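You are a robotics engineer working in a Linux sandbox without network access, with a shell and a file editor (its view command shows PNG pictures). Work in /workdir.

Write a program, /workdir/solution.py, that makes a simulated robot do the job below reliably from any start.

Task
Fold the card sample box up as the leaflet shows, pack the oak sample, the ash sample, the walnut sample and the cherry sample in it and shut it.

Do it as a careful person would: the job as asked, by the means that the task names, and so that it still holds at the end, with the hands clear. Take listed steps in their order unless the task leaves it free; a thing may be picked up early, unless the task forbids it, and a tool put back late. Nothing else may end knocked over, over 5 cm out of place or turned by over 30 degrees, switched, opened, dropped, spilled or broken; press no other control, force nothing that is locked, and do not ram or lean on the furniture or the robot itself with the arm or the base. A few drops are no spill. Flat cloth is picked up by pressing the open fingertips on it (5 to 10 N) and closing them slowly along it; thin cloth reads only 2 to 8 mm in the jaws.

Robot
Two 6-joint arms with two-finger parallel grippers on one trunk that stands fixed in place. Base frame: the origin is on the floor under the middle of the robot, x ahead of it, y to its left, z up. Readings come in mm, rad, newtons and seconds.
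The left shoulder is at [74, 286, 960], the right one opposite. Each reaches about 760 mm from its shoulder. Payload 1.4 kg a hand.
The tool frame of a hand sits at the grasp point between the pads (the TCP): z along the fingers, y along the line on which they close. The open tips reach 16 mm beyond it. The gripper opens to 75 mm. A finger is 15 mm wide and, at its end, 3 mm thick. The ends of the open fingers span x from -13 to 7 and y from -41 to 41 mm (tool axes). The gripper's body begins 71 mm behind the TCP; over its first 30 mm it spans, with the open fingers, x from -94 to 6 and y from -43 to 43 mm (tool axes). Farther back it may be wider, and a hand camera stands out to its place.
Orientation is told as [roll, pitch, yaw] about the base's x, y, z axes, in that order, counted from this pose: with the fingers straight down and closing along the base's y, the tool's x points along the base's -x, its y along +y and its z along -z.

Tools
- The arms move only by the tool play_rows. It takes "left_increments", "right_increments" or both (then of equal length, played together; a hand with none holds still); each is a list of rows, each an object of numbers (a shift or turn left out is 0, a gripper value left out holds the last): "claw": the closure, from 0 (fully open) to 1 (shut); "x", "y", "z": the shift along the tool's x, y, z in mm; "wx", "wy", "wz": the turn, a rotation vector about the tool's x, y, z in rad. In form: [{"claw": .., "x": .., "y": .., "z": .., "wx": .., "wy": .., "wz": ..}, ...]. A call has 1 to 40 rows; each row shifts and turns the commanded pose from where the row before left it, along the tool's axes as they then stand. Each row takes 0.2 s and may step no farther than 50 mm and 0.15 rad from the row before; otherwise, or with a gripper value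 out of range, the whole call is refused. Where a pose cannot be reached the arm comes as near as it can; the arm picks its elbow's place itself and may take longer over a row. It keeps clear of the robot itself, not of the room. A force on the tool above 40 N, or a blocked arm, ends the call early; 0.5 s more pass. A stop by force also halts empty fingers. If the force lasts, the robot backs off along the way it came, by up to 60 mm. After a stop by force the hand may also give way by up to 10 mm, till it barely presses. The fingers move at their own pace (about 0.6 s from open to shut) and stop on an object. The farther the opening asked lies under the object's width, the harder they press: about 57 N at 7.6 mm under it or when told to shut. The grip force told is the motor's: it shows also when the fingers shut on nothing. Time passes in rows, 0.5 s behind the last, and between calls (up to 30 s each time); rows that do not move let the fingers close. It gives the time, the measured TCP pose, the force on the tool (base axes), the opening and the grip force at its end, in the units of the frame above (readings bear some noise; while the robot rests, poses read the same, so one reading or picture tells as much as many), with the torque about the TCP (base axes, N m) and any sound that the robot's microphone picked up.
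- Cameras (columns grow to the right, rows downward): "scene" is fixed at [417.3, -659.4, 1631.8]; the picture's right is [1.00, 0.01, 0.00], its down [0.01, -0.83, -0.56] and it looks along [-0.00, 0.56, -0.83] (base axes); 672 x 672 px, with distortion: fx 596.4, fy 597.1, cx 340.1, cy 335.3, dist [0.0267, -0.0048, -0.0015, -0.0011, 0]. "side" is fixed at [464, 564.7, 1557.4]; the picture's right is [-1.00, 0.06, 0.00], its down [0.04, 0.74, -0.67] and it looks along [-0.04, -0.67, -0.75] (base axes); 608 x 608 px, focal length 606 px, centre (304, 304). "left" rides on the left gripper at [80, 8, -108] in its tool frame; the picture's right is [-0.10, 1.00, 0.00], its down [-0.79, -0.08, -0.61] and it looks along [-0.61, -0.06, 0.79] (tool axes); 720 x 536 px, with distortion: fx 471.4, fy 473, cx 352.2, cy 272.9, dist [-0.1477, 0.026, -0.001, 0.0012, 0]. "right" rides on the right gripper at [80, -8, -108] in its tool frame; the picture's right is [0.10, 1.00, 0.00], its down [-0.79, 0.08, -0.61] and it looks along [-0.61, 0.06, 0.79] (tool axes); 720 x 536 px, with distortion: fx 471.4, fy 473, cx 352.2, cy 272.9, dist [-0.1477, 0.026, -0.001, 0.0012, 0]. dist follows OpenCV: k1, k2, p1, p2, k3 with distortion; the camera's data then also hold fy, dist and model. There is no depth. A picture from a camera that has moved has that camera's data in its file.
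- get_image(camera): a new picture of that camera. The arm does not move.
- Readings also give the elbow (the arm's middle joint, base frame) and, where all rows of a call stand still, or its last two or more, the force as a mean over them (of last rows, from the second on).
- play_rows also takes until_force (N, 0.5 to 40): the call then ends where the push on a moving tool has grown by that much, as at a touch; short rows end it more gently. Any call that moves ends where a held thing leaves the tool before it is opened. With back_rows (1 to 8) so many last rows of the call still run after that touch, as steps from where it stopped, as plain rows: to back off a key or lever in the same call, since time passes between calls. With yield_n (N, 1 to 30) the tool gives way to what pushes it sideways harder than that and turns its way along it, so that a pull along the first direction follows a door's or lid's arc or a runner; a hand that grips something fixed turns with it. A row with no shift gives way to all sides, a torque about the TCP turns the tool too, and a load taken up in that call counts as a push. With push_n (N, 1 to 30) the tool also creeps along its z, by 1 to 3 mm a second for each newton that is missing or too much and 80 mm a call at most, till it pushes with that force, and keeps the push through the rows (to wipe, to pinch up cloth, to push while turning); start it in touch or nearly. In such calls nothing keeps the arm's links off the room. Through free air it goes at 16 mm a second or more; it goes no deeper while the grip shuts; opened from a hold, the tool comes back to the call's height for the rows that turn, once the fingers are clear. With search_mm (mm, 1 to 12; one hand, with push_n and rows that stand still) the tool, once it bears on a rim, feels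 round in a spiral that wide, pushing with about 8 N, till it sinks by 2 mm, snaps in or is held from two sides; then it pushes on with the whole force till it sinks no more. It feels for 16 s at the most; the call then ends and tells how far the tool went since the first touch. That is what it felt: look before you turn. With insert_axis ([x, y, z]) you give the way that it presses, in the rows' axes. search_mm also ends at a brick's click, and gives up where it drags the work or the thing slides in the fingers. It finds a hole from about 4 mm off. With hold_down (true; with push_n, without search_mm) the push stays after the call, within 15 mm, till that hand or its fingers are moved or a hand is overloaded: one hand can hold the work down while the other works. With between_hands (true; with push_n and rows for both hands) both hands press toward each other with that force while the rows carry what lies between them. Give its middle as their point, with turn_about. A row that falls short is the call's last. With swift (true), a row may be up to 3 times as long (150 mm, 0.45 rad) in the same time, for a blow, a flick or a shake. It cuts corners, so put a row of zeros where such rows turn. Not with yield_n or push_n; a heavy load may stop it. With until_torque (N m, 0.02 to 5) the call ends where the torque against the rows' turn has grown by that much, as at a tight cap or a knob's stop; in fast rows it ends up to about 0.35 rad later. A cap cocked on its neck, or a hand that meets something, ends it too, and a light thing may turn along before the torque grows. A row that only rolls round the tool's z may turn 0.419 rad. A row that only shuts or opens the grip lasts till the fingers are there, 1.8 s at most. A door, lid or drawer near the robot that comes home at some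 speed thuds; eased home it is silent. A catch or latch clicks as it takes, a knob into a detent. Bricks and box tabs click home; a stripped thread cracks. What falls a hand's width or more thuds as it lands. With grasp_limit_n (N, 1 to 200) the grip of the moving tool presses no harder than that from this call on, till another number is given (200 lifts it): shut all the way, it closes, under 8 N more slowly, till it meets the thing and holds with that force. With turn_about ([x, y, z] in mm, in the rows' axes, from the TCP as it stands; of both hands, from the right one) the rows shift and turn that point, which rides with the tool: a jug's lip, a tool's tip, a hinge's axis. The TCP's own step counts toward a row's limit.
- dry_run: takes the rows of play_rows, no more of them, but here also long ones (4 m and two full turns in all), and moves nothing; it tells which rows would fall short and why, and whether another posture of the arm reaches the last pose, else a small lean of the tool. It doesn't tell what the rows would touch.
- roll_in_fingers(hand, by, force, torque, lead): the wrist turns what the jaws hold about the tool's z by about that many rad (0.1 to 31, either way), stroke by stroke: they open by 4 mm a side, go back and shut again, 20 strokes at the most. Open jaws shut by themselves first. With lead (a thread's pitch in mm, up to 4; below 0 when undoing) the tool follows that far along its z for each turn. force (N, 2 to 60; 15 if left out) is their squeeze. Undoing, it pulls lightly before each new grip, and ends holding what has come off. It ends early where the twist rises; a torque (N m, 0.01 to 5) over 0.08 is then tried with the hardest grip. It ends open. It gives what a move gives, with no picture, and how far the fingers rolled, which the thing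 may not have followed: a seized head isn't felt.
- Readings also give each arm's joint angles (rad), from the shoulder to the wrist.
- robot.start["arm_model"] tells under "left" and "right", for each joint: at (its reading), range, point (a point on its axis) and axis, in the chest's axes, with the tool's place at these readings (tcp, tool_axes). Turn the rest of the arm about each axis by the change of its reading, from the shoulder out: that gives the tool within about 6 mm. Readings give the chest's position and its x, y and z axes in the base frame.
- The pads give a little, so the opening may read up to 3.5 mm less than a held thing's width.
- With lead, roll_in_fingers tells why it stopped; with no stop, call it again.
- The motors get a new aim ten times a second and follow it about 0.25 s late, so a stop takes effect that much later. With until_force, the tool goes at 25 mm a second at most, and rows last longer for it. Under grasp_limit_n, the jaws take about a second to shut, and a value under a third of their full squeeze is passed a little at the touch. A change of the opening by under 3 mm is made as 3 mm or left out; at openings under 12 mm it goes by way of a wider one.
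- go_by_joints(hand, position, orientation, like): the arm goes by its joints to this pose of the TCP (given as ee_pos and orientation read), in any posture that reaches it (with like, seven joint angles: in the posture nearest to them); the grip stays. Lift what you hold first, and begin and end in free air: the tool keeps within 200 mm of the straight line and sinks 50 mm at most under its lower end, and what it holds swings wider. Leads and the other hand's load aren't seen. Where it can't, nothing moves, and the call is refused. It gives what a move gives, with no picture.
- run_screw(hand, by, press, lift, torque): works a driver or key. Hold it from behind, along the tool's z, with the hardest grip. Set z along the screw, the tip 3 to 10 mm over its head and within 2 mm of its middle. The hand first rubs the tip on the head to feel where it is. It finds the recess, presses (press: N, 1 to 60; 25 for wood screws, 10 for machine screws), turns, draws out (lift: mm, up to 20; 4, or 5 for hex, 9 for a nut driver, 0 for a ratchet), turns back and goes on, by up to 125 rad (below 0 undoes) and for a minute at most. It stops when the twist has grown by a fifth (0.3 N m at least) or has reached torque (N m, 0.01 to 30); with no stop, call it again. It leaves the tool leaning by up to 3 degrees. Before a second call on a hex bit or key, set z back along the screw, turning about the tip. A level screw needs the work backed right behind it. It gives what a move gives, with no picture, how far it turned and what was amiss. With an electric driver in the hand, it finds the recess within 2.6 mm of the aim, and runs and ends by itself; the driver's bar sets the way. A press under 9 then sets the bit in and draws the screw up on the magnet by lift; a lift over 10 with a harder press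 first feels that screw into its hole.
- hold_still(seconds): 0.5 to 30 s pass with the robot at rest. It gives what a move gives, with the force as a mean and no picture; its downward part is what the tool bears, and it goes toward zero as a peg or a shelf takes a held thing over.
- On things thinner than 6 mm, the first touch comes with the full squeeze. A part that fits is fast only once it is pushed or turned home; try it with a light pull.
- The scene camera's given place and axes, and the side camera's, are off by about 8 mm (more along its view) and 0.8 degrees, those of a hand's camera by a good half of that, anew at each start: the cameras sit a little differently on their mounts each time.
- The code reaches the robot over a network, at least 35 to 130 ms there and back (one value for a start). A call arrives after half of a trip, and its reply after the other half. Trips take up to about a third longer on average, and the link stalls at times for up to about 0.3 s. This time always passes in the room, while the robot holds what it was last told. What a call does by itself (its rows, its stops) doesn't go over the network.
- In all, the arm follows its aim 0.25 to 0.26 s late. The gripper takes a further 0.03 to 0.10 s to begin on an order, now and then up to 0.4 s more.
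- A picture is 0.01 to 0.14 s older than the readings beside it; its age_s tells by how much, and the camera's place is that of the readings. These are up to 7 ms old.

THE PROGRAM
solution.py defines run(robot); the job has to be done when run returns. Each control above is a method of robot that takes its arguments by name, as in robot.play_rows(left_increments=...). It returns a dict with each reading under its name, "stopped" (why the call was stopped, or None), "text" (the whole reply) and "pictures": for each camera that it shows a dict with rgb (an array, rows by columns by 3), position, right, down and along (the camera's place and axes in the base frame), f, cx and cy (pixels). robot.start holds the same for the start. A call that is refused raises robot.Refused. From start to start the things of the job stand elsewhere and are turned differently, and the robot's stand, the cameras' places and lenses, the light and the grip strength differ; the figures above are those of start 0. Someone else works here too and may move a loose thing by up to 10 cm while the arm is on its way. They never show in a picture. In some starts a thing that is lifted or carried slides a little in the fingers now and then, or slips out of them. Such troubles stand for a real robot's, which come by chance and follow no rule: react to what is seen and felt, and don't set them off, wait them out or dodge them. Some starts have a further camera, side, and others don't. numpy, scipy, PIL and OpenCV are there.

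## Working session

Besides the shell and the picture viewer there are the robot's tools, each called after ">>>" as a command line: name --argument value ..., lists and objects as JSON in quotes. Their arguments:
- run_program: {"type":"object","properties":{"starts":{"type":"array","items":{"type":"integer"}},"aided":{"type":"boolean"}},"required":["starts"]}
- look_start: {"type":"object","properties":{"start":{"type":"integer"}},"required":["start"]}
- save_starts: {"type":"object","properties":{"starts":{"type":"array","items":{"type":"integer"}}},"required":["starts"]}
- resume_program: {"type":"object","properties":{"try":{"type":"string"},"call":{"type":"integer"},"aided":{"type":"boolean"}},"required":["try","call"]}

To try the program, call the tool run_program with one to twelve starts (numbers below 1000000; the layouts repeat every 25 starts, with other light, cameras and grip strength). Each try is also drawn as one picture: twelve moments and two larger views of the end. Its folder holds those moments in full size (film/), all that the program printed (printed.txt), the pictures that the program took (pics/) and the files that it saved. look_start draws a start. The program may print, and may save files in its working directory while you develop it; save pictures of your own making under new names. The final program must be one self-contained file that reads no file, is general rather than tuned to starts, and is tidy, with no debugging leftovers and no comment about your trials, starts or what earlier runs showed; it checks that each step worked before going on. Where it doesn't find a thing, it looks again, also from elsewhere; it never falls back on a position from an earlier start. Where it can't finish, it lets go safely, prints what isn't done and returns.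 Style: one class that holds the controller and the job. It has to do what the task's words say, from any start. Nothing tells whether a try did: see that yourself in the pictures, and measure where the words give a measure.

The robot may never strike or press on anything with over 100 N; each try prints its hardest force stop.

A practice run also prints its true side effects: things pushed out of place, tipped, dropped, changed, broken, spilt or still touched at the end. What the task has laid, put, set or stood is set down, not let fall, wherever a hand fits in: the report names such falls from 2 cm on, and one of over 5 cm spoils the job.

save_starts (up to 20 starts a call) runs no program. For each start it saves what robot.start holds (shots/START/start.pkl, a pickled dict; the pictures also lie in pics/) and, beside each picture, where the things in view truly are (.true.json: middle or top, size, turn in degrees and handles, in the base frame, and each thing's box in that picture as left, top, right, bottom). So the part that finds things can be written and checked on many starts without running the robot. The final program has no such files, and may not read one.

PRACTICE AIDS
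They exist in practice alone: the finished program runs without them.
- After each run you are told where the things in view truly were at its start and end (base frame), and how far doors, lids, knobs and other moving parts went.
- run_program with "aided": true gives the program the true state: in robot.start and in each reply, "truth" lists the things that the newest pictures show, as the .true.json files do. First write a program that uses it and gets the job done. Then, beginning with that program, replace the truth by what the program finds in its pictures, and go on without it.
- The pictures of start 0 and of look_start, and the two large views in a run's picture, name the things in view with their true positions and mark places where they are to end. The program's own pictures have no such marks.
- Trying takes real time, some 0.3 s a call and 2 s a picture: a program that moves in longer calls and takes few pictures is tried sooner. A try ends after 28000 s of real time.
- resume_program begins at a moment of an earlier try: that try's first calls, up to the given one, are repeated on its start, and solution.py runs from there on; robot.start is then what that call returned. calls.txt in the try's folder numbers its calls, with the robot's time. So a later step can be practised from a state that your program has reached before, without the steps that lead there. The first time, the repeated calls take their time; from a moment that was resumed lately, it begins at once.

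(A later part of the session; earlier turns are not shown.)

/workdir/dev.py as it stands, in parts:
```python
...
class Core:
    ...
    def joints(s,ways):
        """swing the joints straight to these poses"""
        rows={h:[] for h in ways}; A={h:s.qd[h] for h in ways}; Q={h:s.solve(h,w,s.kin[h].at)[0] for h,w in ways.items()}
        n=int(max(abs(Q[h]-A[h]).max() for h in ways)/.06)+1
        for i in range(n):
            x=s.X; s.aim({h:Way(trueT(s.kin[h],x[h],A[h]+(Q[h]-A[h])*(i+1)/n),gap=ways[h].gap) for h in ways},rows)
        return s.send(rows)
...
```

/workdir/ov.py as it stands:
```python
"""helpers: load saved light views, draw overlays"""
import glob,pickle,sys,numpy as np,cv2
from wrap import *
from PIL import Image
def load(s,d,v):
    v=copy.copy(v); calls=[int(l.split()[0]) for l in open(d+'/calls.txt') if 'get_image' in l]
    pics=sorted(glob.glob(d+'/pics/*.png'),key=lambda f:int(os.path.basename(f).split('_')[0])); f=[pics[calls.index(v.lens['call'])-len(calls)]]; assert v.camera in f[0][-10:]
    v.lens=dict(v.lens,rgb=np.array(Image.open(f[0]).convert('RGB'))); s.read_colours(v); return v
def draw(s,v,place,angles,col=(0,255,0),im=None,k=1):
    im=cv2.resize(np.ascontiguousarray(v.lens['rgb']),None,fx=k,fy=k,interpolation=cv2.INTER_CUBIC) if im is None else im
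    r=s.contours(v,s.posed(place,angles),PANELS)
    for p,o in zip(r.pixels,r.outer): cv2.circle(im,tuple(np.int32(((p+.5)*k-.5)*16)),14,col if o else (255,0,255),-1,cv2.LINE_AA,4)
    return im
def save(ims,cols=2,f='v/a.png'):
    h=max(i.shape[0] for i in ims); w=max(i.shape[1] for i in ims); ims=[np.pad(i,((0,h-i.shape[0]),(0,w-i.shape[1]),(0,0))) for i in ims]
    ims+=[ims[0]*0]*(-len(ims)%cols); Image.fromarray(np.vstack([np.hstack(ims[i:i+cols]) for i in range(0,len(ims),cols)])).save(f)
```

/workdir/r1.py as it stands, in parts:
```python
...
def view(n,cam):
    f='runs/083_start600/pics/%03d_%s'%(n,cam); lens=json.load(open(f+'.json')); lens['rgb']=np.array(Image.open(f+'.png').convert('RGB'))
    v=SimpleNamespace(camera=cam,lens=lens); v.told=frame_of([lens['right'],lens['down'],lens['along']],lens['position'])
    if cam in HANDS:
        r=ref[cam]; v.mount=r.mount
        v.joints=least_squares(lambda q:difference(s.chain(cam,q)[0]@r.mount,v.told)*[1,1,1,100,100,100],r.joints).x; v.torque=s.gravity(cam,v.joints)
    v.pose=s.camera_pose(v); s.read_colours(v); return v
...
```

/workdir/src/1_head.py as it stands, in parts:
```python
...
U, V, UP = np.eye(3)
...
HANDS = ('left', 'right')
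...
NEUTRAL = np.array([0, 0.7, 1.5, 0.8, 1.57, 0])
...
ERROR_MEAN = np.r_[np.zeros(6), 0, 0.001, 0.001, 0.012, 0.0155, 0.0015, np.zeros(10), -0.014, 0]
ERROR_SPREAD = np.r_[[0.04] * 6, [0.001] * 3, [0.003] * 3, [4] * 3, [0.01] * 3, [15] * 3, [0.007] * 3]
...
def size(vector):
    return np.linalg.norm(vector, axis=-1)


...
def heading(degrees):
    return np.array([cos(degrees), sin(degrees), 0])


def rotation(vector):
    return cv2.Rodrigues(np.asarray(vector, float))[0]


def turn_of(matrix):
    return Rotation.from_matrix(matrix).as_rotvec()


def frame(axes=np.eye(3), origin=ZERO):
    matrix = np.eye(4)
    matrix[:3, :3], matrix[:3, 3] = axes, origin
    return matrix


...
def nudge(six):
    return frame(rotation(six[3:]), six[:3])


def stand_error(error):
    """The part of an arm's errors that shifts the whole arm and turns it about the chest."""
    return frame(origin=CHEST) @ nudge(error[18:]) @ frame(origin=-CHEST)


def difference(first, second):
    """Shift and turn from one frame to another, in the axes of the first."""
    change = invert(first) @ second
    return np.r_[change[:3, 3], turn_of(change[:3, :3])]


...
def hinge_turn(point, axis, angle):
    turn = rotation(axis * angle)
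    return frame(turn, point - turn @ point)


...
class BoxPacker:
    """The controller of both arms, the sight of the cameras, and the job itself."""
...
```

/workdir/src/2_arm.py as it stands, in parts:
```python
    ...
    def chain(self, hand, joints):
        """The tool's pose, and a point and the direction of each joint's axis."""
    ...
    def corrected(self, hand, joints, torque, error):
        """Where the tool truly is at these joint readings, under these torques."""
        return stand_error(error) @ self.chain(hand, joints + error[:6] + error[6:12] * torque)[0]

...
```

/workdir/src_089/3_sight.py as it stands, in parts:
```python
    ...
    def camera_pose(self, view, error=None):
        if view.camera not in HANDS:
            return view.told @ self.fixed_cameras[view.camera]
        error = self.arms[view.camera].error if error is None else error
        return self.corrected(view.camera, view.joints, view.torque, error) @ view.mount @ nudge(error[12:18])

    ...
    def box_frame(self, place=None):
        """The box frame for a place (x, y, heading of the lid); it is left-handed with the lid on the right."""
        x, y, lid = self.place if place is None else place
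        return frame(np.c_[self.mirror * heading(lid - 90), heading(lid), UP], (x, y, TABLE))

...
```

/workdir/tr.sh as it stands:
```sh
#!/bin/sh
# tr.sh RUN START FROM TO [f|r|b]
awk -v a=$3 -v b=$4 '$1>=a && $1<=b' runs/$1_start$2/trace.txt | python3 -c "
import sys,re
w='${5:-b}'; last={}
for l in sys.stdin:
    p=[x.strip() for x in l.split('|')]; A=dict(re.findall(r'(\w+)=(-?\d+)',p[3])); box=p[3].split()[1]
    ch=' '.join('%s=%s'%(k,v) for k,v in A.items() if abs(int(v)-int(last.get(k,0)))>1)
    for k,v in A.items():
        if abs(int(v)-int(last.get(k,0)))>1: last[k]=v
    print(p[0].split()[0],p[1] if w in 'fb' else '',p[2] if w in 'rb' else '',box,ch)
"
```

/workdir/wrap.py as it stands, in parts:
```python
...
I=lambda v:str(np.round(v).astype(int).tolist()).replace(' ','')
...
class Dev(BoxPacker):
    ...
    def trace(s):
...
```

```bash
cd /workdir && grep -n "def photo" -A22 src/3_sight.py; grep -n "def camera_pose" -A12 src/3_sight.py; cat > t10.py <<'EOF'
from ov import *
np.set_printoptions(precision=2,suppress=True,linewidth=200)
def get(d):
    o=pickle.load(open(sorted(glob.glob(d+'/ck_*.pkl'))[-1],'rb')); s=BoxPacker.__new__(BoxPacker); s.__dict__.update(o); return s
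for d in ('runs/064_start23','runs/092_start623'):
    s=get(d); print(d,s.arms['left'].error.round(3))
    for x in s.sightings:
        v=x.view
        if v.camera!='left': continue
        T=s.box_frame(x.place)@x.seen; P=s.camera_pose(v); R=s.corrected('left',v.joints,v.torque,s.arms['left'].error); raw=s.chain('left',v.joints)[0]
        print(x.round,'q',v.joints,'res',(T-P)[:3,3].round(1),(turn_of(T[:3,:3]@P[:3,:3].T)*1000).round(),'sd',np.sqrt(np.diag(x.doubt))[:3].round(1),'tcp err',((R-raw)+(T-P))[:3,3].round())
EOF
python3 t10.py
```

```text
4:    def photo(self, camera):
5-        """A new picture with the best known pose of its camera, and maps of what its pixels show."""
6-        lens = self.robot.get_image(camera=camera)['pictures'][camera]
7-        view = SimpleNamespace(camera=camera, lens=lens)
8-        view.told = frame_of([lens['right'], lens['down'], lens['along']], lens['position'])
9-        if camera in HANDS:
10-            view.joints = self.read_joints(camera)
11-            view.torque = self.gravity(camera, view.joints)
12-            view.mount = invert(self.chain(camera, view.joints)[0]) @ view.told
13-        view.pose = self.camera_pose(view)
14-        self.read_colours(view)
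15-        return view
16-
17-    def camera_pose(self, view, error=None):
18-        if view.camera not in HANDS:
19-            return view.told @ self.fixed_cameras[view.camera]
20-        error = self.arms[view.camera].error if error is None else error
21-        return self.corrected(view.camera, view.joints, view.torque, error) @ view.mount @ nudge(error[12:18])
22-
23-    def read_colours(self, view):
24-        """Card and table are both brown, but card is yellower, in light and in shade alike."""
25-        blurred = cv2.GaussianBlur(view.lens['rgb'].astype(np.float32), (0, 0), 0.9)
26-        red, green, blue = np.log(blurred + 3).transpose(2, 0, 1)
17:    def camera_pose(self, view, error=None):
18-        if view.camera not in HANDS:
19-            return view.told @ self.fixed_cameras[view.camera]
20-        error = self.arms[view.camera].error if error is None else error
21-        return self.corrected(view.camera, view.joints, view.torque, error) @ view.mount @ nudge(error[12:18])
22-
23-    def read_colours(self, view):
24-        """Card and table are both brown, but card is yellower, in light and in shade alike."""
25-        blurred = cv2.GaussianBlur(view.lens['rgb'].astype(np.float32), (0, 0), 0.9)
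26-        red, green, blue = np.log(blurred + 3).transpose(2, 0, 1)
27-        colour = np.dstack([2 * green - red - blue, red - blue, green])
28-        if view.camera not in self.table_colour:
29-            pixels = self.top_down(view, colour, self.grid((450, 0), (130, 520), 6)).reshape(-1, 3)
runs/064_start23 [ 0.01 -0.01 -0.03  0.14 -0.01  0.01 -0.    0.    0.    0.01  0.02  0.    5.46 -5.8  -5.7   0.    0.01  0.   24.02  7.34 -7.02 -0.   -0.01 -0.  ]
0 q [ 0.39  0.73  1.28  1.    1.11 -0.52] res [0.9 0.1 0.7] [2. 0. 1.] sd [0.6 0.4 0.3] tcp err [-4. 13.  3.]
6 q [ 0.39  0.73  1.27  1.01  1.11 -0.52] res [1.4 0.4 1.2] [ 1. -1. -0.] sd [0.6 0.4 0.3] tcp err [-3. 13.  4.]
6 q [ 0.18  0.94  0.96  1.4   1.06 -0.81] res [-5.7 -1.   1.5] [ 3. -0.  0.] sd [1.1 0.6 1.1] tcp err [-9.  5. 11.]
16 q [ 0.39  0.74  1.27  1.01  1.1  -0.52] res [0.9 0.2 1.3] [2. 0. 1.] sd [0.6 0.4 0.3] tcp err [-4. 13.  4.]
16 q [0.6  1.02 0.75 1.39 1.23 1.72] res [-9.2  7.4 -6.8] [-33. -31.   0.] sd [4.  4.3 3.9] tcp err [-11.  25.  -6.]
26 q [ 0.39  0.9   1.3   0.71  1.12 -0.52] res [-2.1  1.   0.8] [ 1. -1.  1.] sd [0.5 0.5 0.5] tcp err [-6. 13. -0.]
26 q [0.63 0.59 1.92 0.48 1.98 0.14] res [1.9 0.2 0.4] [-5.  9. -4.] sd [0.7 0.5 0.4] tcp err [ 4. 16.  2.]
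26 q [0.59 1.18 0.72 1.24 1.25 1.7 ] res [-4.8 -3.  -2.1] [-0.  1.  3.] sd [1.4 1.6 0.2] tcp err [-6. 14. -2.]
26 q [ 0.67  0.36  2.49 -0.38  1.49  1.29] res [0.6 2.4 0.9] [-2. -3. -3.] sd [0.3 0.3 0.3] tcp err [  6.  17. -15.]
26 q [0.15 0.83 1.58 0.93 1.23 0.1 ] res [ 2.4 -4.5  8.2] [ 23.  -8. -13.] sd [0.7 0.7 0.5] tcp err [ 5.  0. 20.]
26 q [ 0.36  0.19  2.31  0.    1.33 -1.18] res [ 0.5  1.6 -2.6] [-2.  0. -1.] sd [0.3 0.3 0.2] tcp err [  0.  12. -17.]
26 q [1.09 1.17 0.63 1.33 2.04 0.13] res [ 3.3 -4.4 -4.2] [-2. -3. -1.] sd [1.  1.2 0.4] tcp err [ 9. 23. -0.]
26 q [ 0.18  1.21  0.77  1.31  1.07 -0.83] res [-12.2  -0.6  -0.6] [-1.  0.  2.] sd [0.4 0.2 0.3] tcp err [-15.   5.   8.]
26 q [ 0.58  0.67  1.74  0.96  1.69 -0.94] res [ 3.   0.6 -2.4] [-6.  4.  0.] sd [0.8 0.7 0.3] tcp err [ 7. 15.  7.]
runs/092_start623 [ 0.    0.02 -0.09  0.16 -0.    0.01  0.    0.    0.    0.02  0.02  0.    3.8  -5.28  9.99 -0.    0.   -0.   15.53  4.76  1.1  -0.   -0.01 -0.  ]
0 q [ 0.39  0.73  1.28  1.    1.1  -0.52] res [0.9 0.8 1. ] [ 3.  0. -0.] sd [0.6 0.4 0.3] tcp err [-2. 12.  9.]
0 q [0.6  1.   0.78 1.39 1.23 1.72] res [-19.9  16.9  -1.6] [-62. -74.   1.] sd [7.  4.  3.9] tcp err [-22.  33.   2.]
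0 q [0.15 0.63 1.59 1.26 1.22 0.09] res [-53.4  -7.7 -12.8] [  -8. -115.   73.] sd [ 8.6  9.6 11. ] tcp err [-46.  -3.   7.]
8 q [ 0.39  0.73  1.28  1.01  1.1  -0.52] res [0.4 0.7 0.9] [ 3.  0. -0.] sd [0.6 0.4 0.3] tcp err [-3. 12.  9.]
8 q [0.6  1.   0.77 1.39 1.22 1.72] res [-19.8  15.9  -2.4] [-59. -73.   1.] sd [7.  3.9 3.7] tcp err [-22.  32.   1.]
8 q [0.15 0.62 1.6  1.25 1.22 0.09] res [-50.9  -9.1 -12.3] [  -4. -109.   71.] sd [ 7.7  7.8 10.5] tcp err [-44.  -4.   8.]
18 q [ 0.37  0.87  1.3   0.72  1.11 -0.55] res [-2.4  1.4  3. ] [ 3. -2.  1.] sd [0.8 0.5 0.6] tcp err [-6. 12.  5.]
18 q [0.61 0.57 1.92 0.5  1.97 0.12] res [-1.4  2.  -1.7] [-6.  6. -2.] sd [0.7 0.6 0.7] tcp err [ 4. 12.  6.]
18 q [0.58 1.16 0.71 1.27 1.24 1.69] res [-2.5  0.3 -0.2] [-1.  5.  2.] sd [1.1 1.2 0.3] tcp err [-6. 16.  1.]
18 q [0.14 0.82 1.57 0.96 1.22 0.08] res [ 2.3 -1.4  0.4] [-3.  2. -6.] sd [0.5 0.5 0.3] tcp err [ 8.  3. 15.]
18 q [1.07 1.11 0.66 1.34 2.03 0.11] res [ 4.8 -5.2 -2.5] [-4. -5. -2.] sd [1.1 1.1 0.3] tcp err [ 7. 19.  4.]
18 q [ 0.17  1.19  0.75  1.35  1.06 -0.85] res [-7.5 -2.5  2.5] [2. 5. 2.] sd [0.4 0.3 0.4] tcp err [-14.   4.  12.]
18 q [ 0.57  0.66  1.72  0.98  1.69 -0.96] res [-0.1  0.8 -3.9] [-3.  2.  0.] sd [0.8 0.6 0.3] tcp err [ 6.  9. 11.]
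```

```bash
cd /workdir && cat > t11.py <<'EOF'
from ov import *
np.set_printoptions(precision=0,suppress=True,linewidth=200)
def get(d):
    o=pickle.load(open(sorted(glob.glob(d+'/ck_*.pkl'))[-1],'rb')); s=BoxPacker.__new__(BoxPacker); s.__dict__.update(o); return s
if __name__=='__main__':
  seen={}
  for d in sorted(glob.glob('runs/06[478]_*')+glob.glob('runs/066_*')+glob.glob('runs/08[12]_*')):
    if glob.glob(d+'/ck_*'): seen[int(d.split('start')[1])%25]=d
  for k,d in sorted(seen.items()):
    s=get(d); o=''
    for h in HANDS:
        e=s.arms[h].error; X=[x for x in s.sightings if x.view.camera==h and np.sqrt(np.diag(x.doubt))[:3].max()<1.5]
        r=np.array([(s.box_frame(x.place)@x.seen-s.camera_pose(x.view))[:3,3] for x in X]); t=np.array([(s.corrected(h,x.view.joints,x.view.torque,e)-s.chain(h,x.view.joints)[0])[:3,3] for x in X])
        o+=' | %-24s b%-12s rms%.1f sp%2.0f'%(I(e[:6]*1000),I(e[18:21]),np.sqrt((r**2).sum(1).mean()),np.sqrt(t.var(0).sum()))
    print(k,o)
EOF
python3 t11.py
```

```text
0  | [-15,3,-8,52,-42,16]     b[11,3,-3]    rms1.8 sp 7 | [1,1,14,-9,12,3]         b[4,0,0]      rms0.9 sp 2
1  | [-2,-8,-5,18,5,-30]      b[5,-1,-2]    rms1.6 sp 2 | [0,-2,4,-59,-10,48]      b[-10,-4,-2]  rms1.1 sp 5
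2  | [-10,-7,-5,53,-27,-12]   b[12,1,-5]    rms2.6 sp 6 | [1,8,2,68,16,-5]         b[17,1,-5]    rms1.1 sp 7
3  | [-5,-4,8,-69,-18,-21]    b[-10,0,1]    rms1.6 sp 6 | [-4,4,6,-60,-13,44]      b[-10,-2,1]   rms1.1 sp 5
4  | [8,-10,3,-15,19,-94]     b[-1,-3,-1]   rms1.0 sp 5 | [-1,-11,9,8,12,-24]      b[6,3,-1]     rms1.8 sp 3
5  | [-5,-5,10,-5,-15,-53]    b[3,-1,-1]    rms1.5 sp 3 | [-8,-4,6,18,-27,-4]      b[7,-1,-1]    rms0.8 sp 3
6  | [1,-5,0,24,20,27]        b[7,-1,-1]    rms1.6 sp 3 | [-1,1,0,12,-14,22]       b[4,-3,-3]    rms0.9 sp 2
7  | [-4,-12,8,61,-9,23]      b[17,2,-2]    rms2.0 sp 8 | [5,4,-2,-43,11,25]       b[-8,-2,1]    rms0.9 sp 4
8  | [8,8,6,14,50,-15]        b[7,-5,0]     rms1.1 sp 3 | [-1,-5,6,-57,-22,-42]    b[-8,0,1]     rms1.7 sp 5
9  | [-5,-2,6,-16,-16,-65]    b[0,-1,0]     rms1.4 sp 3 | [-6,-6,7,-16,-18,-11]    b[1,-1,1]     rms1.1 sp 2
10  | [-7,-2,5,-15,-25,-9]     b[0,1,-1]     rms1.4 sp 2 | [-2,3,-4,-10,0,-10]      b[-1,1,-1]    rms0.9 sp 2
11  | [-14,-10,10,-50,-51,11]  b[-7,3,-1]    rms1.6 sp 6 | [-9,-1,3,-60,-34,-35]    b[-10,0,-2]   rms0.9 sp 7
13  | [-14,-16,6,17,-45,7]     b[7,1,-2]     rms1.7 sp 5 | [-7,-2,11,67,-8,29]      b[20,0,-2]    rms1.2 sp 8
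14  | [-3,0,1,37,19,45]        b[10,-1,0]    rms1.7 sp 6 | [-15,8,11,-52,-54,-9]    b[-6,-2,1]    rms1.1 sp 4
15  | [7,-19,18,-88,7,-52]     b[-12,1,5]    rms2.7 sp 8 | [-1,6,8,5,7,22]          b[5,0,-1]     rms1.0 sp 2
16  | [-4,4,5,-56,-31,17]      b[-9,5,1]     rms1.0 sp 5 | [-3,-8,-3,49,11,-34]     b[12,2,-2]    rms1.8 sp 5
17  | [-8,-6,14,-31,-25,22]    b[-1,2,1]     rms1.3 sp 3 | [-4,3,-10,-28,-19,-63]   b[-6,1,-1]    rms1.0 sp 4
18  | [-3,-4,1,1,0,30]         b[3,0,0]      rms0.9 sp 2 | [-8,-5,-4,-33,-27,-4]    b[-6,-1,-1]   rms1.2 sp 4
19  | [-3,-1,3,-44,1,14]       b[-6,0,2]     rms1.7 sp 4 | [-8,-5,15,-3,-25,47]     b[5,-3,-1]    rms0.9 sp 3
20  | [-14,-7,3,-55,-25,16]    b[-8,-1,-2]   rms1.9 sp 6 | [2,-6,7,-25,14,-53]      b[-2,2,2]     rms0.7 sp 4
21  | [-6,-3,1,-21,-18,-13]    b[-2,1,0]     rms1.1 sp 2 | [-9,-3,7,13,-14,19]      b[7,0,-1]     rms1.0 sp 3
22  | [-2,-1,15,0,10,-43]      b[6,-3,1]     rms1.6 sp 3 | [1,3,8,-34,8,78]         b[-4,-2,0]    rms0.8 sp 3
23  | [10,-15,-29,142,-9,10]   b[24,7,-7]    rms5.6 sp11 | [4,-5,19,23,18,-39]      b[12,1,-3]    rms1.2 sp 5
24  | [5,3,6,-51,16,11]        b[-7,1,1]     rms1.4 sp 4 | [0,1,2,2,12,-5]          b[3,1,0]      rms0.9 sp 2
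```

```bash
cd /workdir && cat > t12.py <<'EOF'
# linearised global test: which extra terms (free per arm, or tied to the wrist offsets) explain the calibration residuals
from t11 import *
np.set_printoptions(precision=2,suppress=True,linewidth=200)
D=[]
for d in sorted(glob.glob('runs/06[4678]_*')+glob.glob('runs/08[12]_*')+glob.glob('runs/092_*')):
    if not glob.glob(d+'/ck_*'): continue
    s=get(d)
    for h in HANDS:
        X=[x for x in s.sightings if x.view.camera==h and np.sqrt(np.diag(x.doubt))[:3].max()<1.7]; e=s.arms[h].error; rows=[]
        for x in X:
            v=x.view; T=s.box_frame(x.place)@x.seen; P=s.camera_pose(v); r=difference(T,P)
            J=np.array([(difference(T,s.camera_pose(v,e+1e-3*ERROR_SPREAD*k))-r)*1e3 for k in np.eye(24)]).T
            W=np.linalg.cholesky(np.linalg.inv(x.doubt+np.diag([0.6]*3+[0.002]*3)**2)).T
            q=v.joints+e[:6]+e[6:12]*v.torque; pose,pts,axes=s.chain(h,q); Rc=P[:3,:3].T
            Jq=np.r_[Rc@np.cross(axes,P[:3,3]-pts).T,Rc@axes.T]
            F=[np.eye(4)]; arm=s.arms[h]
            for i in range(6): F.append(F[-1]@hinge_turn(arm.points[i],arm.axes[i],q[i]-arm.zero[i]))
            rows.append(dict(r=r,J=J,W=W,q=q,Jq=Jq,Rc=Rc,pose=pose,pts=pts,axes=axes,tq=v.torque,cam=P[:3,3],round=x.round,F=F))
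        D.append(dict(d=d,h=h,e=e,rows=rows,rear=h==s.rear,sh=arm.points[0]))
pickle.dump(D,open('v/cal12.pkl','wb')); print(len(D))
EOF
python3 t12.py; cat > t13.py <<'EOF'
from ov import *
np.set_printoptions(precision=2,suppress=True,linewidth=200)
D=pickle.load(open('v/cal12.pkl','rb'))
def pos(w,M): return np.r_[w['Rc']@M,np.zeros((3,M.shape[1]))]
def cylR(w): return np.c_[heading(-np.degrees(w['q'][0])),heading(90-np.degrees(w['q'][0])),UP]
feats=dict(
 scale=lambda w,a:w['Jq']*(w['q']-NEUTRAL),
 sq=lambda w,a:w['Jq']*(w['q']-NEUTRAL)**2,
 sag=lambda w,a:w['Jq']*w['tq']*.1,
 length=lambda w,a:pos(w,np.diff(w['pts'],axis=0).T),
 cylshift=lambda w,a:pos(w,cylR(w))*300,
 cyl=lambda w,a:pos(w,np.hstack([cylR(w)*c for c in cylR(w).T@(w['pose'][:3,3]-a['sh'])-[400,0,-120]])),
 lin=lambda w,a:pos(w,np.hstack([np.eye(3)*c for c in w['pose'][:3,3]-a['sh']-[300,0,-120]])),
 lean=lambda w,a:pos(w,np.hstack([cylR(w)*c*300 for c in (cylR(w).T@w['pose'][:3,2])[:2]])),
 tilt=lambda w,a:np.hstack([np.r_[w['Rc']@np.cross(w['F'][i][:3,:3].T,w['cam']-w['pts'][i]).T,w['Rc']@w['F'][i][:3,:3]] for i in range(1,6)]),
)
def system(a,f):
    A=np.vstack([w['W']@w['J'] for w in a['rows']]); b=np.concatenate([w['W']@w['r'] for w in a['rows']])
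    A=np.r_[A,np.eye(24)]; b=np.r_[b,(a['e']-ERROR_MEAN)/ERROR_SPREAD]
    B=np.vstack([w['W']@f(w,a) for w in a['rows']]); B=np.r_[B,np.zeros((24,B.shape[1]))]
    Q=np.linalg.qr(A)[0]; return b-Q@(Q.T@b),B-Q@(Q.T@B)
if __name__=='__main__':
  for n,f in feats.items():
    S=[system(a,f) for a in D]; b=np.concatenate([x[0] for x in S]); o='%-8s base %.0f'%(n,b@b)
    for tag,g in (('const',lambda a:[1]),('+d4',lambda a:[1,a['e'][3]]),('+d45',lambda a:[1,a['e'][3],a['e'][4]])):
        B=np.vstack([np.hstack([x[1]*k for k in g(a)]) for x,a in zip(S,D)]); z=np.linalg.lstsq(B,-b,rcond=1e-6)[0]; r=b+B@z; o+=' | %s %.0f'%(tag,r@r)
        if tag=='+d4': z4=z; k=np.cumsum([0]+[len(x[0]) for x in S]); w=[(round(S[i][0]@S[i][0]),round((r[k[i]:k[i+1]]**2).sum())) for i,a in enumerate(D) if a['e'][3]>.12]
    print(o,w,z4[len(z4)//2:][:9])
EOF
python3 t13.py
```

```text
94
scale    base 7010 | const 6244 | +d4 6240 | +d45 6230 [(796, 775), (424, 415)] [-0.    0.   -0.    0.01  0.   -0.  ]
sq       base 7010 | const 6796 | +d4 6729 | +d45 6704 [(796, 743), (424, 404)] [ 0.   -0.02  0.04  0.    0.02  0.  ]
sag      base 7010 | const 6617 | +d4 6605 | +d45 6599 [(796, 792), (424, 418)] [-0.   -0.01  0.08  0.03  0.09 -5.12]
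length   base 7010 | const 6886 | +d4 6817 | +d45 6811 [(796, 741), (424, 400)] [-0.62 -0.04 -0.   -0.25 -0.2 ]
cylshift base 7010 | const 7002 | +d4 6815 | +d45 6794 [(796, 687), (424, 339)] [-0.05  0.11 -0.23]
cyl      base 7010 | const 6874 | +d4 6698 | +d45 6670 [(796, 691), (424, 342)] [-0.02 -0.02 -0.    0.06  0.   -0.04  0.06  0.07 -0.03]
lin      base 7010 | const 6760 | +d4 6571 | +d45 6543 [(796, 657), (424, 300)] [-0.15  0.02  0.04 -0.01 -0.01 -0.   -0.02  0.04 -0.02]
lean     base 7010 | const 6903 | +d4 6669 | +d45 6637 [(796, 634), (424, 318)] [-0.01  0.04 -0.03  0.05  0.05 -0.07]
tilt     base 7010 | const 6612 | +d4 6343 | +d45 6325 [(796, 640), (424, 305)] [-0.03  0.06  0.26  0.02 -0.05  0.02  0.01 -0.05 -0.  ]
```

```bash
cd /workdir && cat > t14.py <<'EOF'
from t11 import *
np.set_printoptions(precision=3,suppress=True,linewidth=200)
SS=[get('runs/064_start23'),get('runs/092_start623')]; s=SS[0]; h='left'; X=[]
for k,t in enumerate(SS):
    for x in t.sightings:
        if x.view.camera!=h or np.sqrt(np.diag(x.doubt))[:3].max()>1.7: continue
        T=t.box_frame(x.place)@x.seen
        if size(difference(T,t.camera_pose(x.view))[3:])>.02 or (k==0 and x.round in(6,16) and x.view.joints[0]>.3) or x.round==8: continue
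        X.append((k,x.view,T,np.linalg.cholesky(np.linalg.inv(x.doubt+np.diag([0.6]*3+[0.002]*3)**2)).T))
print(len(X))
def m0(k,v,e,z): return SS[k].corrected(h,v.joints,v.torque,e)
def cap(k,v,e,z):
    T=m0(k,v,e,z); p=SS[k].chain(h,v.joints)[0][:3,3]; d=T[:3,3]-p; c=15+100*z[0]; T[:3,3]=p+d*min(1,c/size(d)); return T
def tanh(k,v,e,z):
    T=m0(k,v,e,z); p=SS[k].chain(h,v.joints)[0][:3,3]; d=T[:3,3]-p; c=20+100*z[0]; T[:3,3]=p+d*np.tanh(size(d)/c)*c/size(d); return T
def part(k,v,e,z):
    T=m0(k,v,e,z); p=SS[k].chain(h,v.joints)[0][:3,3]; T[:3,3]=p+(T[:3,3]-p)*(1+10*z[0]); return T
def scale(k,v,e,z): return SS[k].corrected(h,v.joints+z*(v.joints-NEUTRAL),v.torque,e)
def locked(k,v,e,z):
    arm=SS[k].arms[h]; q=v.joints+e[:6]+e[6:12]*v.torque; P=np.eye(4); Z=z.reshape(-1,3)
    for i in range(6):
        P=P@hinge_turn(arm.points[i],arm.axes[i],q[i]-arm.zero[i])
        if i<5: P=P@frame(origin=arm.points[i+1])@frame(rotation(Z[i]))@frame(origin=-arm.points[i+1])
    return stand_error(e)@P@arm.tool
def links(k,v,e,z):
    arm=SS[k].arms[h]; q=v.joints+e[:6]+e[6:12]*v.torque; P=np.eye(4); L=z.reshape(6,3)*300
    for i in range(6): P=P@hinge_turn(arm.points[i],arm.axes[i],q[i]-arm.zero[i])@frame(origin=L[i])
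    return stand_error(e)@P@arm.tool
def lin(k,v,e,z):
    T=m0(k,v,e,z); return frame(origin=z.reshape(3,3)@(T[:3,3]-[390,100,800]))@T
for m,n in((m0,0),(cap,1),(tanh,1),(part,1),(scale,6),(locked,15),(links,18),(lin,9)):
    sp=np.r_[ERROR_SPREAD[:3],.15,ERROR_SPREAD[4:18],[30]*3,[.01]*3,ERROR_SPREAD[12:18],[3]*3,[.1]*n]; z0=np.r_[ERROR_MEAN,np.zeros(9+n)]
    res=lambda z:np.array([W@difference(T,frame(origin=k*z[30:33])@m(k,v,z[:24],z[33:])@v.mount@nudge(z[24:30] if k else z[12:18])) for k,v,T,W in X])
    r=least_squares(lambda z:np.r_[res(z).ravel(),(z-z0)/sp],z0,x_scale=sp,ftol=1e-4); z=r.x
    print(m.__name__,'cost %.0f'%(2*r.cost),'off',z[:6],'base',z[18:21].round(),'cam',z[12:15].round(),z[24:27].round(),'z',z[33:].round(2))
EOF
python3 t14.py
```

```text
18
m0 cost 1004 off [ 0.003 -0.01  -0.046  0.144 -0.008  0.006] base [20.  6. -2.] cam [ 6. -8. -3.] [ 3. -3. 10.] z []
cap cost 856 off [ 0.005 -0.016 -0.055  0.159 -0.005  0.004] base [19. 10. -1.] cam [  6. -10.   1.] [ 2. -6. 14.] z [0.04]
tanh cost 937 off [ 0.004 -0.029 -0.049  0.16  -0.007  0.006] base [20.  8. -5.] cam [ 6. -9. -1.] [ 3. -4. 12.] z [0.12]
part cost 984 off [ 0.003  0.005 -0.046  0.135 -0.008  0.005] base [19.  5.  1.] cam [ 6. -7. -4.] [ 3. -2. 10.] z [0.01]
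scale cost 974 off [ 0.004  0.022 -0.038  0.135 -0.008  0.006] base [21.  5. -2.] cam [ 6. -7. -4.] [ 3. -2. 10.] z [-0.    0.02 -0.01 -0.   -0.   -0.  ]
locked cost 539 off [-0.045  0.019 -0.027  0.143 -0.001 -0.002] base [16. -2. -3.] cam [ 6. -6. -4.] [ 3. -1.  9.] z [-0.02  0.02 -0.04  0.   -0.03  0.01  0.03  0.01 -0.   -0.04 -0.   -0.01 -0.   -0.01  0.02]
links cost 470 off [ 0.014  0.01   0.002  0.093 -0.016  0.02 ] base [19. -5.  2.] cam [ 1. -3. -7.] [-1.  3.  7.] z [-0.08 -0.05  0.01  0.12  0.09 -0.03 -0.01 -0.04  0.03 -0.02  0.06  0.03  0.04 -0.04 -0.03 -0.01  0.01  0.01]
lin cost 492 off [ 0.011  0.001 -0.025  0.136 -0.013  0.015] base [23.  7. -6.] cam [ 7. -5. -7.] [ 4. -0.  7.] z [-0.08 -0.    0.04  0.01  0.01 -0.    0.01 -0.   -0.01]
```

```bash
cd /workdir; python3 - <<'EOF'
import glob,re,numpy as np
for d in sorted(glob.glob('runs/06[78]_*')+glob.glob('runs/08[12]_*')+glob.glob('runs/093_*')):
    L=[l.split('|') for l in open(d+'/trace.txt') if l.split('|')[0].split()[-1]=='shut']; o=''
    for i,p in enumerate(L):
        m=re.match(r' p(\S+) e(\S+) F(\S+) w(\S+)',p[2]); P,E,F,W=map(eval,m.groups()); f=re.match(r' p(\S+) e(\S+) F(\S+) w(\S+)',p[1]); Pf,Ef=eval(f.group(1)),eval(f.group(2))
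        A=dict(re.findall(r'(\w+)=(-?\d+)',p[3]))
        if Pf[1]==-105: o+=' | lid@158=%s'%(int(A.get('lid',0))+int(A.get('bw',0)))
        if Pf[1:]==[-58,62]: o+=' bent: flap %s tot %d vlag %d box %s'%(A.get('flap'),int(A.get('lid',0))+int(A.get('bw',0)),Ef[1],p[3].split()[1])
        if W[2]==-18 and P[2]<60: o+=' press e%s n%d'%(E,i)
    print(d[5:],o)
EOF
```

```text
067_start0  | lid@158=158 bent: flap 106 tot 159 vlag -2 box [-1,-1,0] press e[-4, 0, -1] n57
067_start10  | lid@158=158 bent: flap 106 tot 159 vlag -2 box [-1,-1,0] press e[-3, 1, 0] n54
067_start13  | lid@158=160 bent: flap 105 tot 160 vlag 0 box [0,2,1] press e[-3, -3, 2] n57
067_start15  | lid@158=158 bent: flap 102 tot 159 vlag -1 box [-2,1,0] press e[-1, 4, 1] n64
067_start17  | lid@158=159 bent: flap 103 tot 161 vlag 0 box [0,2,1] press e[-2, 1, 1] n59
067_start27  | lid@158=160 bent: flap 104 tot 162 vlag 0 box [-2,2,-1] press e[-2, 0, 1] n55
067_start30  | lid@158=159 bent: flap 109 tot 160 vlag 0 box [-1,-1,0] press e[-2, 0, 1] n57
067_start31  | lid@158=158 bent: flap 104 tot 160 vlag -2 box [-1,-1,0] press e[-4, 1, -2] n54
068_start18  | lid@158=159 bent: flap 102 tot 161 vlag -1 box [-1,3,0] press e[-3, 2, 1] n58
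068_start20  | lid@158=158 bent: flap 100 tot 160 vlag -1 box [-1,3,0] press e[0, -1, 1] n57
068_start21  | lid@158=160 bent: flap 104 tot 160 vlag -2 box [-1,0,0] press e[-2, 1, 0] n57
068_start22 
068_start24  | lid@158=159 bent: flap 102 tot 161 vlag -2 box [-1,2,1] press e[-1, 1, 1] n54
068_start28  | lid@158=161 bent: flap 98 tot 161 vlag -2 box [1,4,0] press e[-1, 0, 1] n55
068_start33  | lid@158=159 bent: flap 104 tot 160 vlag -1 box [0,1,0] press e[0, 1, 1] n55
068_start41  | lid@158=159 bent: flap 102 tot 162 vlag -1 box [-2,2,0] press e[-2, 1, -1] n56
081_start501  | lid@158=160 bent: flap 110 tot 161 vlag -2 box [0,1,0] press e[-3, -1, 0] n57
081_start503  | lid@158=159 bent: flap 104 tot 161 vlag -1 box [-1,1,-1] press e[-1, 0, 1] n56
081_start504  | lid@158=158 bent: flap 99 tot 162 vlag -2 box [-1,3,0] press e[-3, 3, 0] n61
081_start505  | lid@158=159 bent: flap 100 tot 161 vlag -1 box [-2,3,-1] press e[-4, 4, -2] n63
081_start507  | lid@158=161 bent: flap 102 tot 162 vlag -1 box [0,3,0] press e[-3, 0, 1] n56
081_start510  | lid@158=158 bent: flap 106 tot 159 vlag -2 box [-2,-1,0] press e[-2, 1, 0] n56
081_start515  | lid@158=158 bent: flap 100 tot 159 vlag 0 box [-2,2,0] press e[-1, 1, 3] n64
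081_start518  | lid@158=158 bent: flap 100 tot 162 vlag 0 box [-2,4,0] press e[-1, 1, 1] n56
082_start505  | lid@158=159 bent: flap 107 tot 160 vlag 0 box [-2,-1,0] press e[-1, 1, 0] n57
082_start508  | lid@158=160 bent: flap 91 tot 161 vlag -9 box [-2,1,1] press e[-2, -1, 2] n58
082_start516  | lid@158=160 bent: flap 105 tot 160 vlag 0 box [-1,0,0] press e[-4, 1, 0] n63
082_start522  | lid@158=159 bent: flap 106 tot 161 vlag -2 box [-2,0,0] press e[-2, 0, 0] n55
082_start528  | lid@158=158 bent: flap 91 tot 160 vlag -9 box [0,2,0] press e[-2, 3, 0] n57
082_start535  | lid@158=158 bent: flap 96 tot 160 vlag -4 box [-1,2,0] press e[-4, 2, 0] n61
093_start623  | lid@158=165 bent: flap 66 tot 169 vlag -11 box [-2,10,0] press e[-5, 0, 13] n78 | lid@158=167 bent: flap 118 tot 161 vlag 3 box [0,-1,0] press e[-5, -3, 9] n190
```

```bash
cd /workdir && ./tr.sh 093 623 1607 1628 r | cut -c1-120; echo; ./tr.sh 093 623 1678 1722 b | cut -c1-150 | awk 'NR%2==1 || /flap/'; cat tk.py; ls runs/093_start623/look*
```

```text
1607  p[-45,272,180] e[1,0,0] F[2,1,-7] w[0,0,0] g75/0 [-1,1,0] fw=89 wt=87 iw=92 bw=52 lid=52 fs=89 fbe=88 ns=89 nbe=86
1608  p[-45,272,180] e[1,0,0] F[2,1,-7] w[0,0,0] g75/0 [-1,1,0] 
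1609  p[-45,272,180] e[1,0,0] F[2,1,-7] w[0,0,0] g75/0 [-1,1,0] Fw=101
1610  p[0,189,146] e[-1,-2,1] F[1,0,1] w[0,0,0] g75/0 [-1,1,0] flap=23
1611  p[0,114,66] e[2,-1,0] F[1,-1,-1] w[0,0,0] g75/0 [-1,1,0] 
1612  p[0,99,66] e[2,-4,3] F[1,-2,-1] w[0,-1,0] g75/0 [-1,1,0] bw=58
1613  p[0,91,68] e[-1,1,0] F[0,-2,-2] w[0,0,0] g75/0 [-1,1,0] bw=61
1614  p[0,84,69] e[-1,0,0] F[1,-2,-2] w[0,0,0] g75/0 [-1,1,0] bw=70 lid=54 nbe=88
1615  p[0,75,72] e[-1,2,-3] F[0,-2,-1] w[0,0,0] g75/0 [-1,1,0] bw=74 lid=57
1616  p[0,65,83] e[-1,3,-5] F[0,-2,0] w[0,-1,0] g75/0 [-1,0,0] bw=76
1617  p[0,56,94] e[0,-1,-1] F[0,-1,1] w[0,-1,0] g75/0 [-1,0,0] 
1618  p[0,46,105] e[0,0,-1] F[0,-1,0] w[0,0,1] g75/0 [-1,0,0] 
1619  p[0,38,108] e[-1,1,0] F[0,-1,-1] w[0,0,1] g75/0 [-1,0,0] 
1620  p[0,30,111] e[0,-1,2] F[0,-1,-1] w[0,0,1] g75/0 [0,0,0] lid=59
1621  p[0,28,100] e[0,-2,10] F[1,-4,-3] w[0,0,0] g75/0 [0,0,0] bw=78 fbe=90
1622  p[0,26,92] e[0,-5,13] F[2,-4,-5] w[0,-1,-1] g75/0 [0,0,0] bw=82 lid=61 fbe=95 Fw=98 Nw=93
1623  p[0,24,85] e[0,-7,18] F[3,-4,-7] w[1,-1,-3] g75/1 [0,0,0] lid=63 fbe=97
1624  p[0,23,77] e[0,-7,25] F[3,-6,-9] w[1,-2,-5] g75/0 [0,0,0] bw=84 fbe=93
1625  p[0,23,73] e[1,-8,25] F[4,-6,-9] w[1,-2,-5] g68/0 [0,0,0] bw=90 lid=57 fbe=90 nbe=90
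1626  p[0,23,73] e[2,-9,26] F[3,-6,-10] w[1,-2,-5] g68/0 [0,0,0] 
1627  p[0,23,73] e[3,-7,26] F[0,-1,-1] w[1,-2,-5] g69/0 [0,0,0] 
1628  p[2,47,78] e[0,0,0] F[0,-1,-2] w[0,0,0] g69/0 [0,0,0] 

1678 p[0,-80,30] e[0,0,0] F[0,0,0] w[0,0,0] g0/45 p[0,97,66] e[0,-2,0] F[1,-2,-1] w[0,-1,0] g74/0 [-1,-1,0] fw=89 wt=87 iw=92 bw=57 lid=52 fs=90 fbe=8
1680 p[0,-80,30] e[-1,1,0] F[0,0,0] w[0,0,0] g0/44 p[0,82,69] e[-2,1,-1] F[1,-3,-2] w[0,-1,0] g74/0 [-1,-1,0] bw=68 lid=55
1682 p[0,-80,30] e[0,1,0] F[0,0,0] w[0,0,0] g0/46 p[0,67,84] e[0,1,-1] F[0,-1,0] w[0,-1,0] g74/0 [-1,-1,0] Fw=95
1684 p[0,-80,30] e[0,1,0] F[0,0,0] w[0,0,0] g0/45 p[0,48,105] e[-1,0,-1] F[0,0,0] w[0,-1,0] g74/0 [-1,-1,0] bw=74
1685 p[0,-80,30] e[0,1,0] F[0,0,0] w[0,0,0] g0/45 p[0,38,115] e[0,0,-1] F[0,-1,0] w[0,-1,1] g74/0 [-1,-1,0] flap=24
1686 p[0,-80,30] e[0,1,0] F[0,0,0] w[0,0,0] g0/45 p[0,30,110] e[1,0,3] F[0,-2,-1] w[0,0,1] g74/0 [-1,-1,0] bw=76 lid=59
1688 p[0,-80,30] e[0,1,0] F[0,0,0] w[0,0,0] g0/45 p[0,25,92] e[1,-9,11] F[1,-3,-4] w[1,-2,-2] g75/1 [-1,-1,0] bw=82 lid=62 nbe=92
1690 p[0,-80,30] e[0,1,0] F[0,0,0] w[0,0,0] g0/44 p[0,23,77] e[2,-1,0] F[0,0,-2] w[0,0,-2] g75/0 [-1,-1,0] lid=77
1692 p[0,-80,30] e[0,1,0] F[0,0,0] w[0,0,0] g0/45 p[0,23,73] e[0,1,-1] F[-1,0,-1] w[0,1,-1] g69/0 [-1,-1,0] 
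1694 p[0,-100,85] e[-1,0,-2] F[0,0,0] w[0,0,0] g0/45 p[0,23,73] e[0,1,-1] F[0,0,-1] w[0,1,-1] g69/0 [-1,-1,0] 
1696 p[0,-96,85] e[-1,-1,-1] F[0,1,0] w[0,0,0] g0/45 p[0,23,73] e[0,1,0] F[0,-1,-1] w[0,0,-1] g69/0 [-1,-1,0] 
1697 p[0,-93,85] e[-1,-3,-1] F[0,2,-1] w[0,1,0] g0/45 p[0,23,73] e[0,1,0] F[0,-2,-2] w[0,-1,-1] g69/0 [-1,-1,0] flap=26
1698 p[0,-91,82] e[-1,-4,-1] F[0,4,-3] w[0,2,0] g0/45 p[0,23,73] e[0,0,0] F[0,-3,-2] w[0,-1,-2] g68/0 [-1,-1,0] lid=79 flap=32
1699 p[0,-89,79] e[-1,-4,0] F[0,5,-3] w[0,3,0] g0/45 p[0,23,73] e[-1,0,1] F[0,-4,-2] w[0,-2,-2] g68/0 [-1,-1,0] flap=39
1700 p[0,-86,76] e[-1,-5,-1] F[0,6,-4] w[0,3,0] g0/46 p[0,23,73] e[-1,0,1] F[0,-4,-3] w[0,-2,-2] g68/0 [-1,-1,0] flap=46
1701 p[0,-83,73] e[-1,-3,-2] F[0,6,-2] w[0,4,0] g0/44 p[0,23,73] e[0,-1,2] F[1,-5,-3] w[0,-3,-2] g68/0 [-1,-1,0] flap=58
1702 p[0,-80,70] e[-1,-2,-2] F[0,6,0] w[0,5,1] g0/45 p[0,23,73] e[-1,-1,2] F[1,-6,-5] w[0,-3,-2] g68/0 [-1,-1,0] lid=76 flap=68
1703 p[0,-76,67] e[0,-1,-2] F[0,6,0] w[0,5,1] g0/45 p[0,23,73] e[-1,-1,3] F[1,-6,-5] w[0,-3,-2] g68/0 [-1,-1,0] flap=78
1704 p[0,-73,66] e[0,3,-2] F[0,5,3] w[0,5,2] g0/44 p[0,23,73] e[-1,-2,4] F[2,-6,-6] w[0,-4,-3] g69/0 [-1,-1,0] bw=88 lid=74 flap=92
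1705 p[0,-69,65] e[0,3,0] F[0,4,3] w[0,5,3] g0/45 p[0,23,73] e[-1,-2,4] F[2,-6,-6] w[1,-4,-3] g69/0 [-1,-1,0] lid=72 flap=98
1706 p[0,-66,64] e[0,4,0] F[0,3,4] w[0,4,3] g0/45 p[0,23,73] e[-1,-2,4] F[2,-6,-7] w[1,-4,-4] g69/0 [-1,-1,0] flap=104
1707 p[0,-62,63] e[0,1,0] F[0,3,4] w[0,3,3] g0/44 p[0,23,73] e[0,-3,4] F[2,-6,-7] w[1,-4,-4] g69/0 [0,-1,0] bw=90 flap=109
1708 p[0,-58,62] e[0,3,1] F[0,3,3] w[0,3,4] g0/45 p[0,23,73] e[0,-3,4] F[2,-5,-7] w[1,-3,-5] g69/1 [0,-1,0] flap=118
1710 p[0,-57,51] e[0,1,1] F[0,2,3] w[0,2,4] g0/44 p[0,22,69] e[0,-2,0] F[2,-5,-10] w[1,-4,-9] g69/1 [0,-1,0] bw=87 lid=84
1711 p[0,-57,51] e[0,-2,-1] F[0,3,3] w[0,2,4] g0/44 p[0,21,67] e[0,-1,0] F[2,-5,-11] w[1,-4,-9] g69/1 [0,-1,0] lid=86 flap=112
1712 p[0,-57,51] e[1,-3,-1] F[0,4,2] w[0,2,4] g0/45 p[0,20,65] e[-1,-1,1] F[2,-5,-12] w[1,-3,-10] g69/1 [0,-1,0] flap=109
1714 p[0,-57,51] e[0,-5,-3] F[-1,5,3] w[0,3,4] g0/45 p[0,19,61] e[-1,-1,2] F[3,-5,-14] w[1,-3,-11] g69/2 [0,-1,0] flap=107
1715 p[0,-160,120] e[-2,0,-1] F[0,-2,3] w[0,0,0] g0/45 p[0,19,61] e[-1,0,1] F[0,-2,-5] w[0,-1,-5] g69/0 [-2,-3,0] flap=89
1716 p[0,-160,120] e[-1,0,-1] F[0,-2,3] w[0,0,0] g0/45 p[0,17,56] e[-1,-1,2] F[1,-1,-8] w[0,-1,-7] g72/1 [-2,-3,0] lid=95 flap=85
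1718 p[0,-160,120] e[-1,0,0] F[0,-2,3] w[0,0,0] g0/45 p[0,17,51] e[-5,-3,9] F[2,-3,-23] w[0,0,-18] g75/1 [-2,-3,0] 
1720 p[0,-160,120] e[-1,0,0] F[0,-2,3] w[0,0,0] g0/44 p[-48,268,180] e[-1,1,1] F[1,0,-2] w[0,0,0] g75/0 [-2,-3,0] 
1722 p[-1,-199,180] e[0,0,1] F[0,0,0] w[0,0,0] g0/44 p[-48,268,180] e[-1,1,1] F[1,0,-2] w[0,0,0] g75/0 [-2,-3,0] 
"""python3 tk.py ACT[,ACT] [every] [glob]: evaluate track offline"""
from ds import *
from multiprocessing import Pool
def one(f):
    s,L,vs=get(f); t=time.process_time(); H={'break_back':['back wall','lid'],'raise_back':['back wall','lid']}.get(L['act'],L['hinges']); r=s.track(vs,H); p,A=L['true']
    e={n:s.angles[n]-A[n] for n in HINGES}; e['roll']=sum(e[n] for n in ROLL); e['wall top']=e['inner wall']=0
    if A['front wall']>30: e['far front ear']=e['near front ear']=0
    if A['lid']>80: e['far wing']=e['near wing']=e['flap']=e['far back ear']=e['near back ear']=0
    return f,L['act'],np.r_[(s.place-p)[:2],wrap(s.place[2]-p[2])],e,r,time.process_time()-t,A,L['hinges']
if __name__=='__main__':
    acts=sys.argv[1].split(','); ev=int(sys.argv[2]) if len(sys.argv)>2 else 1
    X=[f for f,L in index(*sys.argv[3:4]) if (L['act'] in acts or acts==['all']) and size(L['true'][0][:2]-L['home'][:2])<200][::ev]
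    R=Pool(2).map(one,X,1); S=dict(SHORT,roll='roll')
    for a in sorted({r[1] for r in R}):
        Q=[r for r in R if r[1]==a]; E=np.array([r[2] for r in Q])
        print(a,len(Q),'rms',np.sqrt((E**2).mean(0)),'share %.2f..%.2f'%(min(r[4] for r in Q),max(r[4] for r in Q)),'t %.1f'%np.mean([r[5] for r in Q]),' '.join('%s%+.1f~%.1f'%(S[n],np.median(v),np.std(v)) for n in S for v in [[r[3][n] for r in Q if abs(r[6].get(n,sum(r[6][k] for k in ROLL)))>5]] if len(v)>1 and np.any(v)))
        for f,_,e,h,sh,t,A,H in Q:
            bad=' '.join('%s%+.0f(%.0f)'%(S[n],x,A.get(n,sum(A[k] for k in ROLL))) for n,x in h.items() if abs(x)>float(os.environ.get('T',5)))
            if bad or size(e[:2])>3 or abs(e[2])>1: print('   ',f[5:-4].replace('_start',':').replace('look_',''),e,'%.2f'%sh,[S[x] for x in H],bad)
runs/093_start623/look_28.pkl
runs/093_start623/look_29.pkl
runs/093_start623/look_30.pkl
runs/093_start623/look_31.pkl
runs/093_start623/look_32.pkl
runs/093_start623/look_33.pkl
runs/093_start623/look_34.pkl
runs/093_start623/look_35.pkl
runs/093_start623/look_36.pkl
runs/093_start623/look_37.pkl
runs/093_start623/look_38.pkl
runs/093_start623/look_39.pkl
runs/093_start623/look_40.pkl
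runs/093_start623/look_41.pkl
runs/093_start623/look_42.pkl
runs/093_start623/look_43.pkl
runs/093_start623/look_44.pkl
runs/093_start623/look_45.pkl
```

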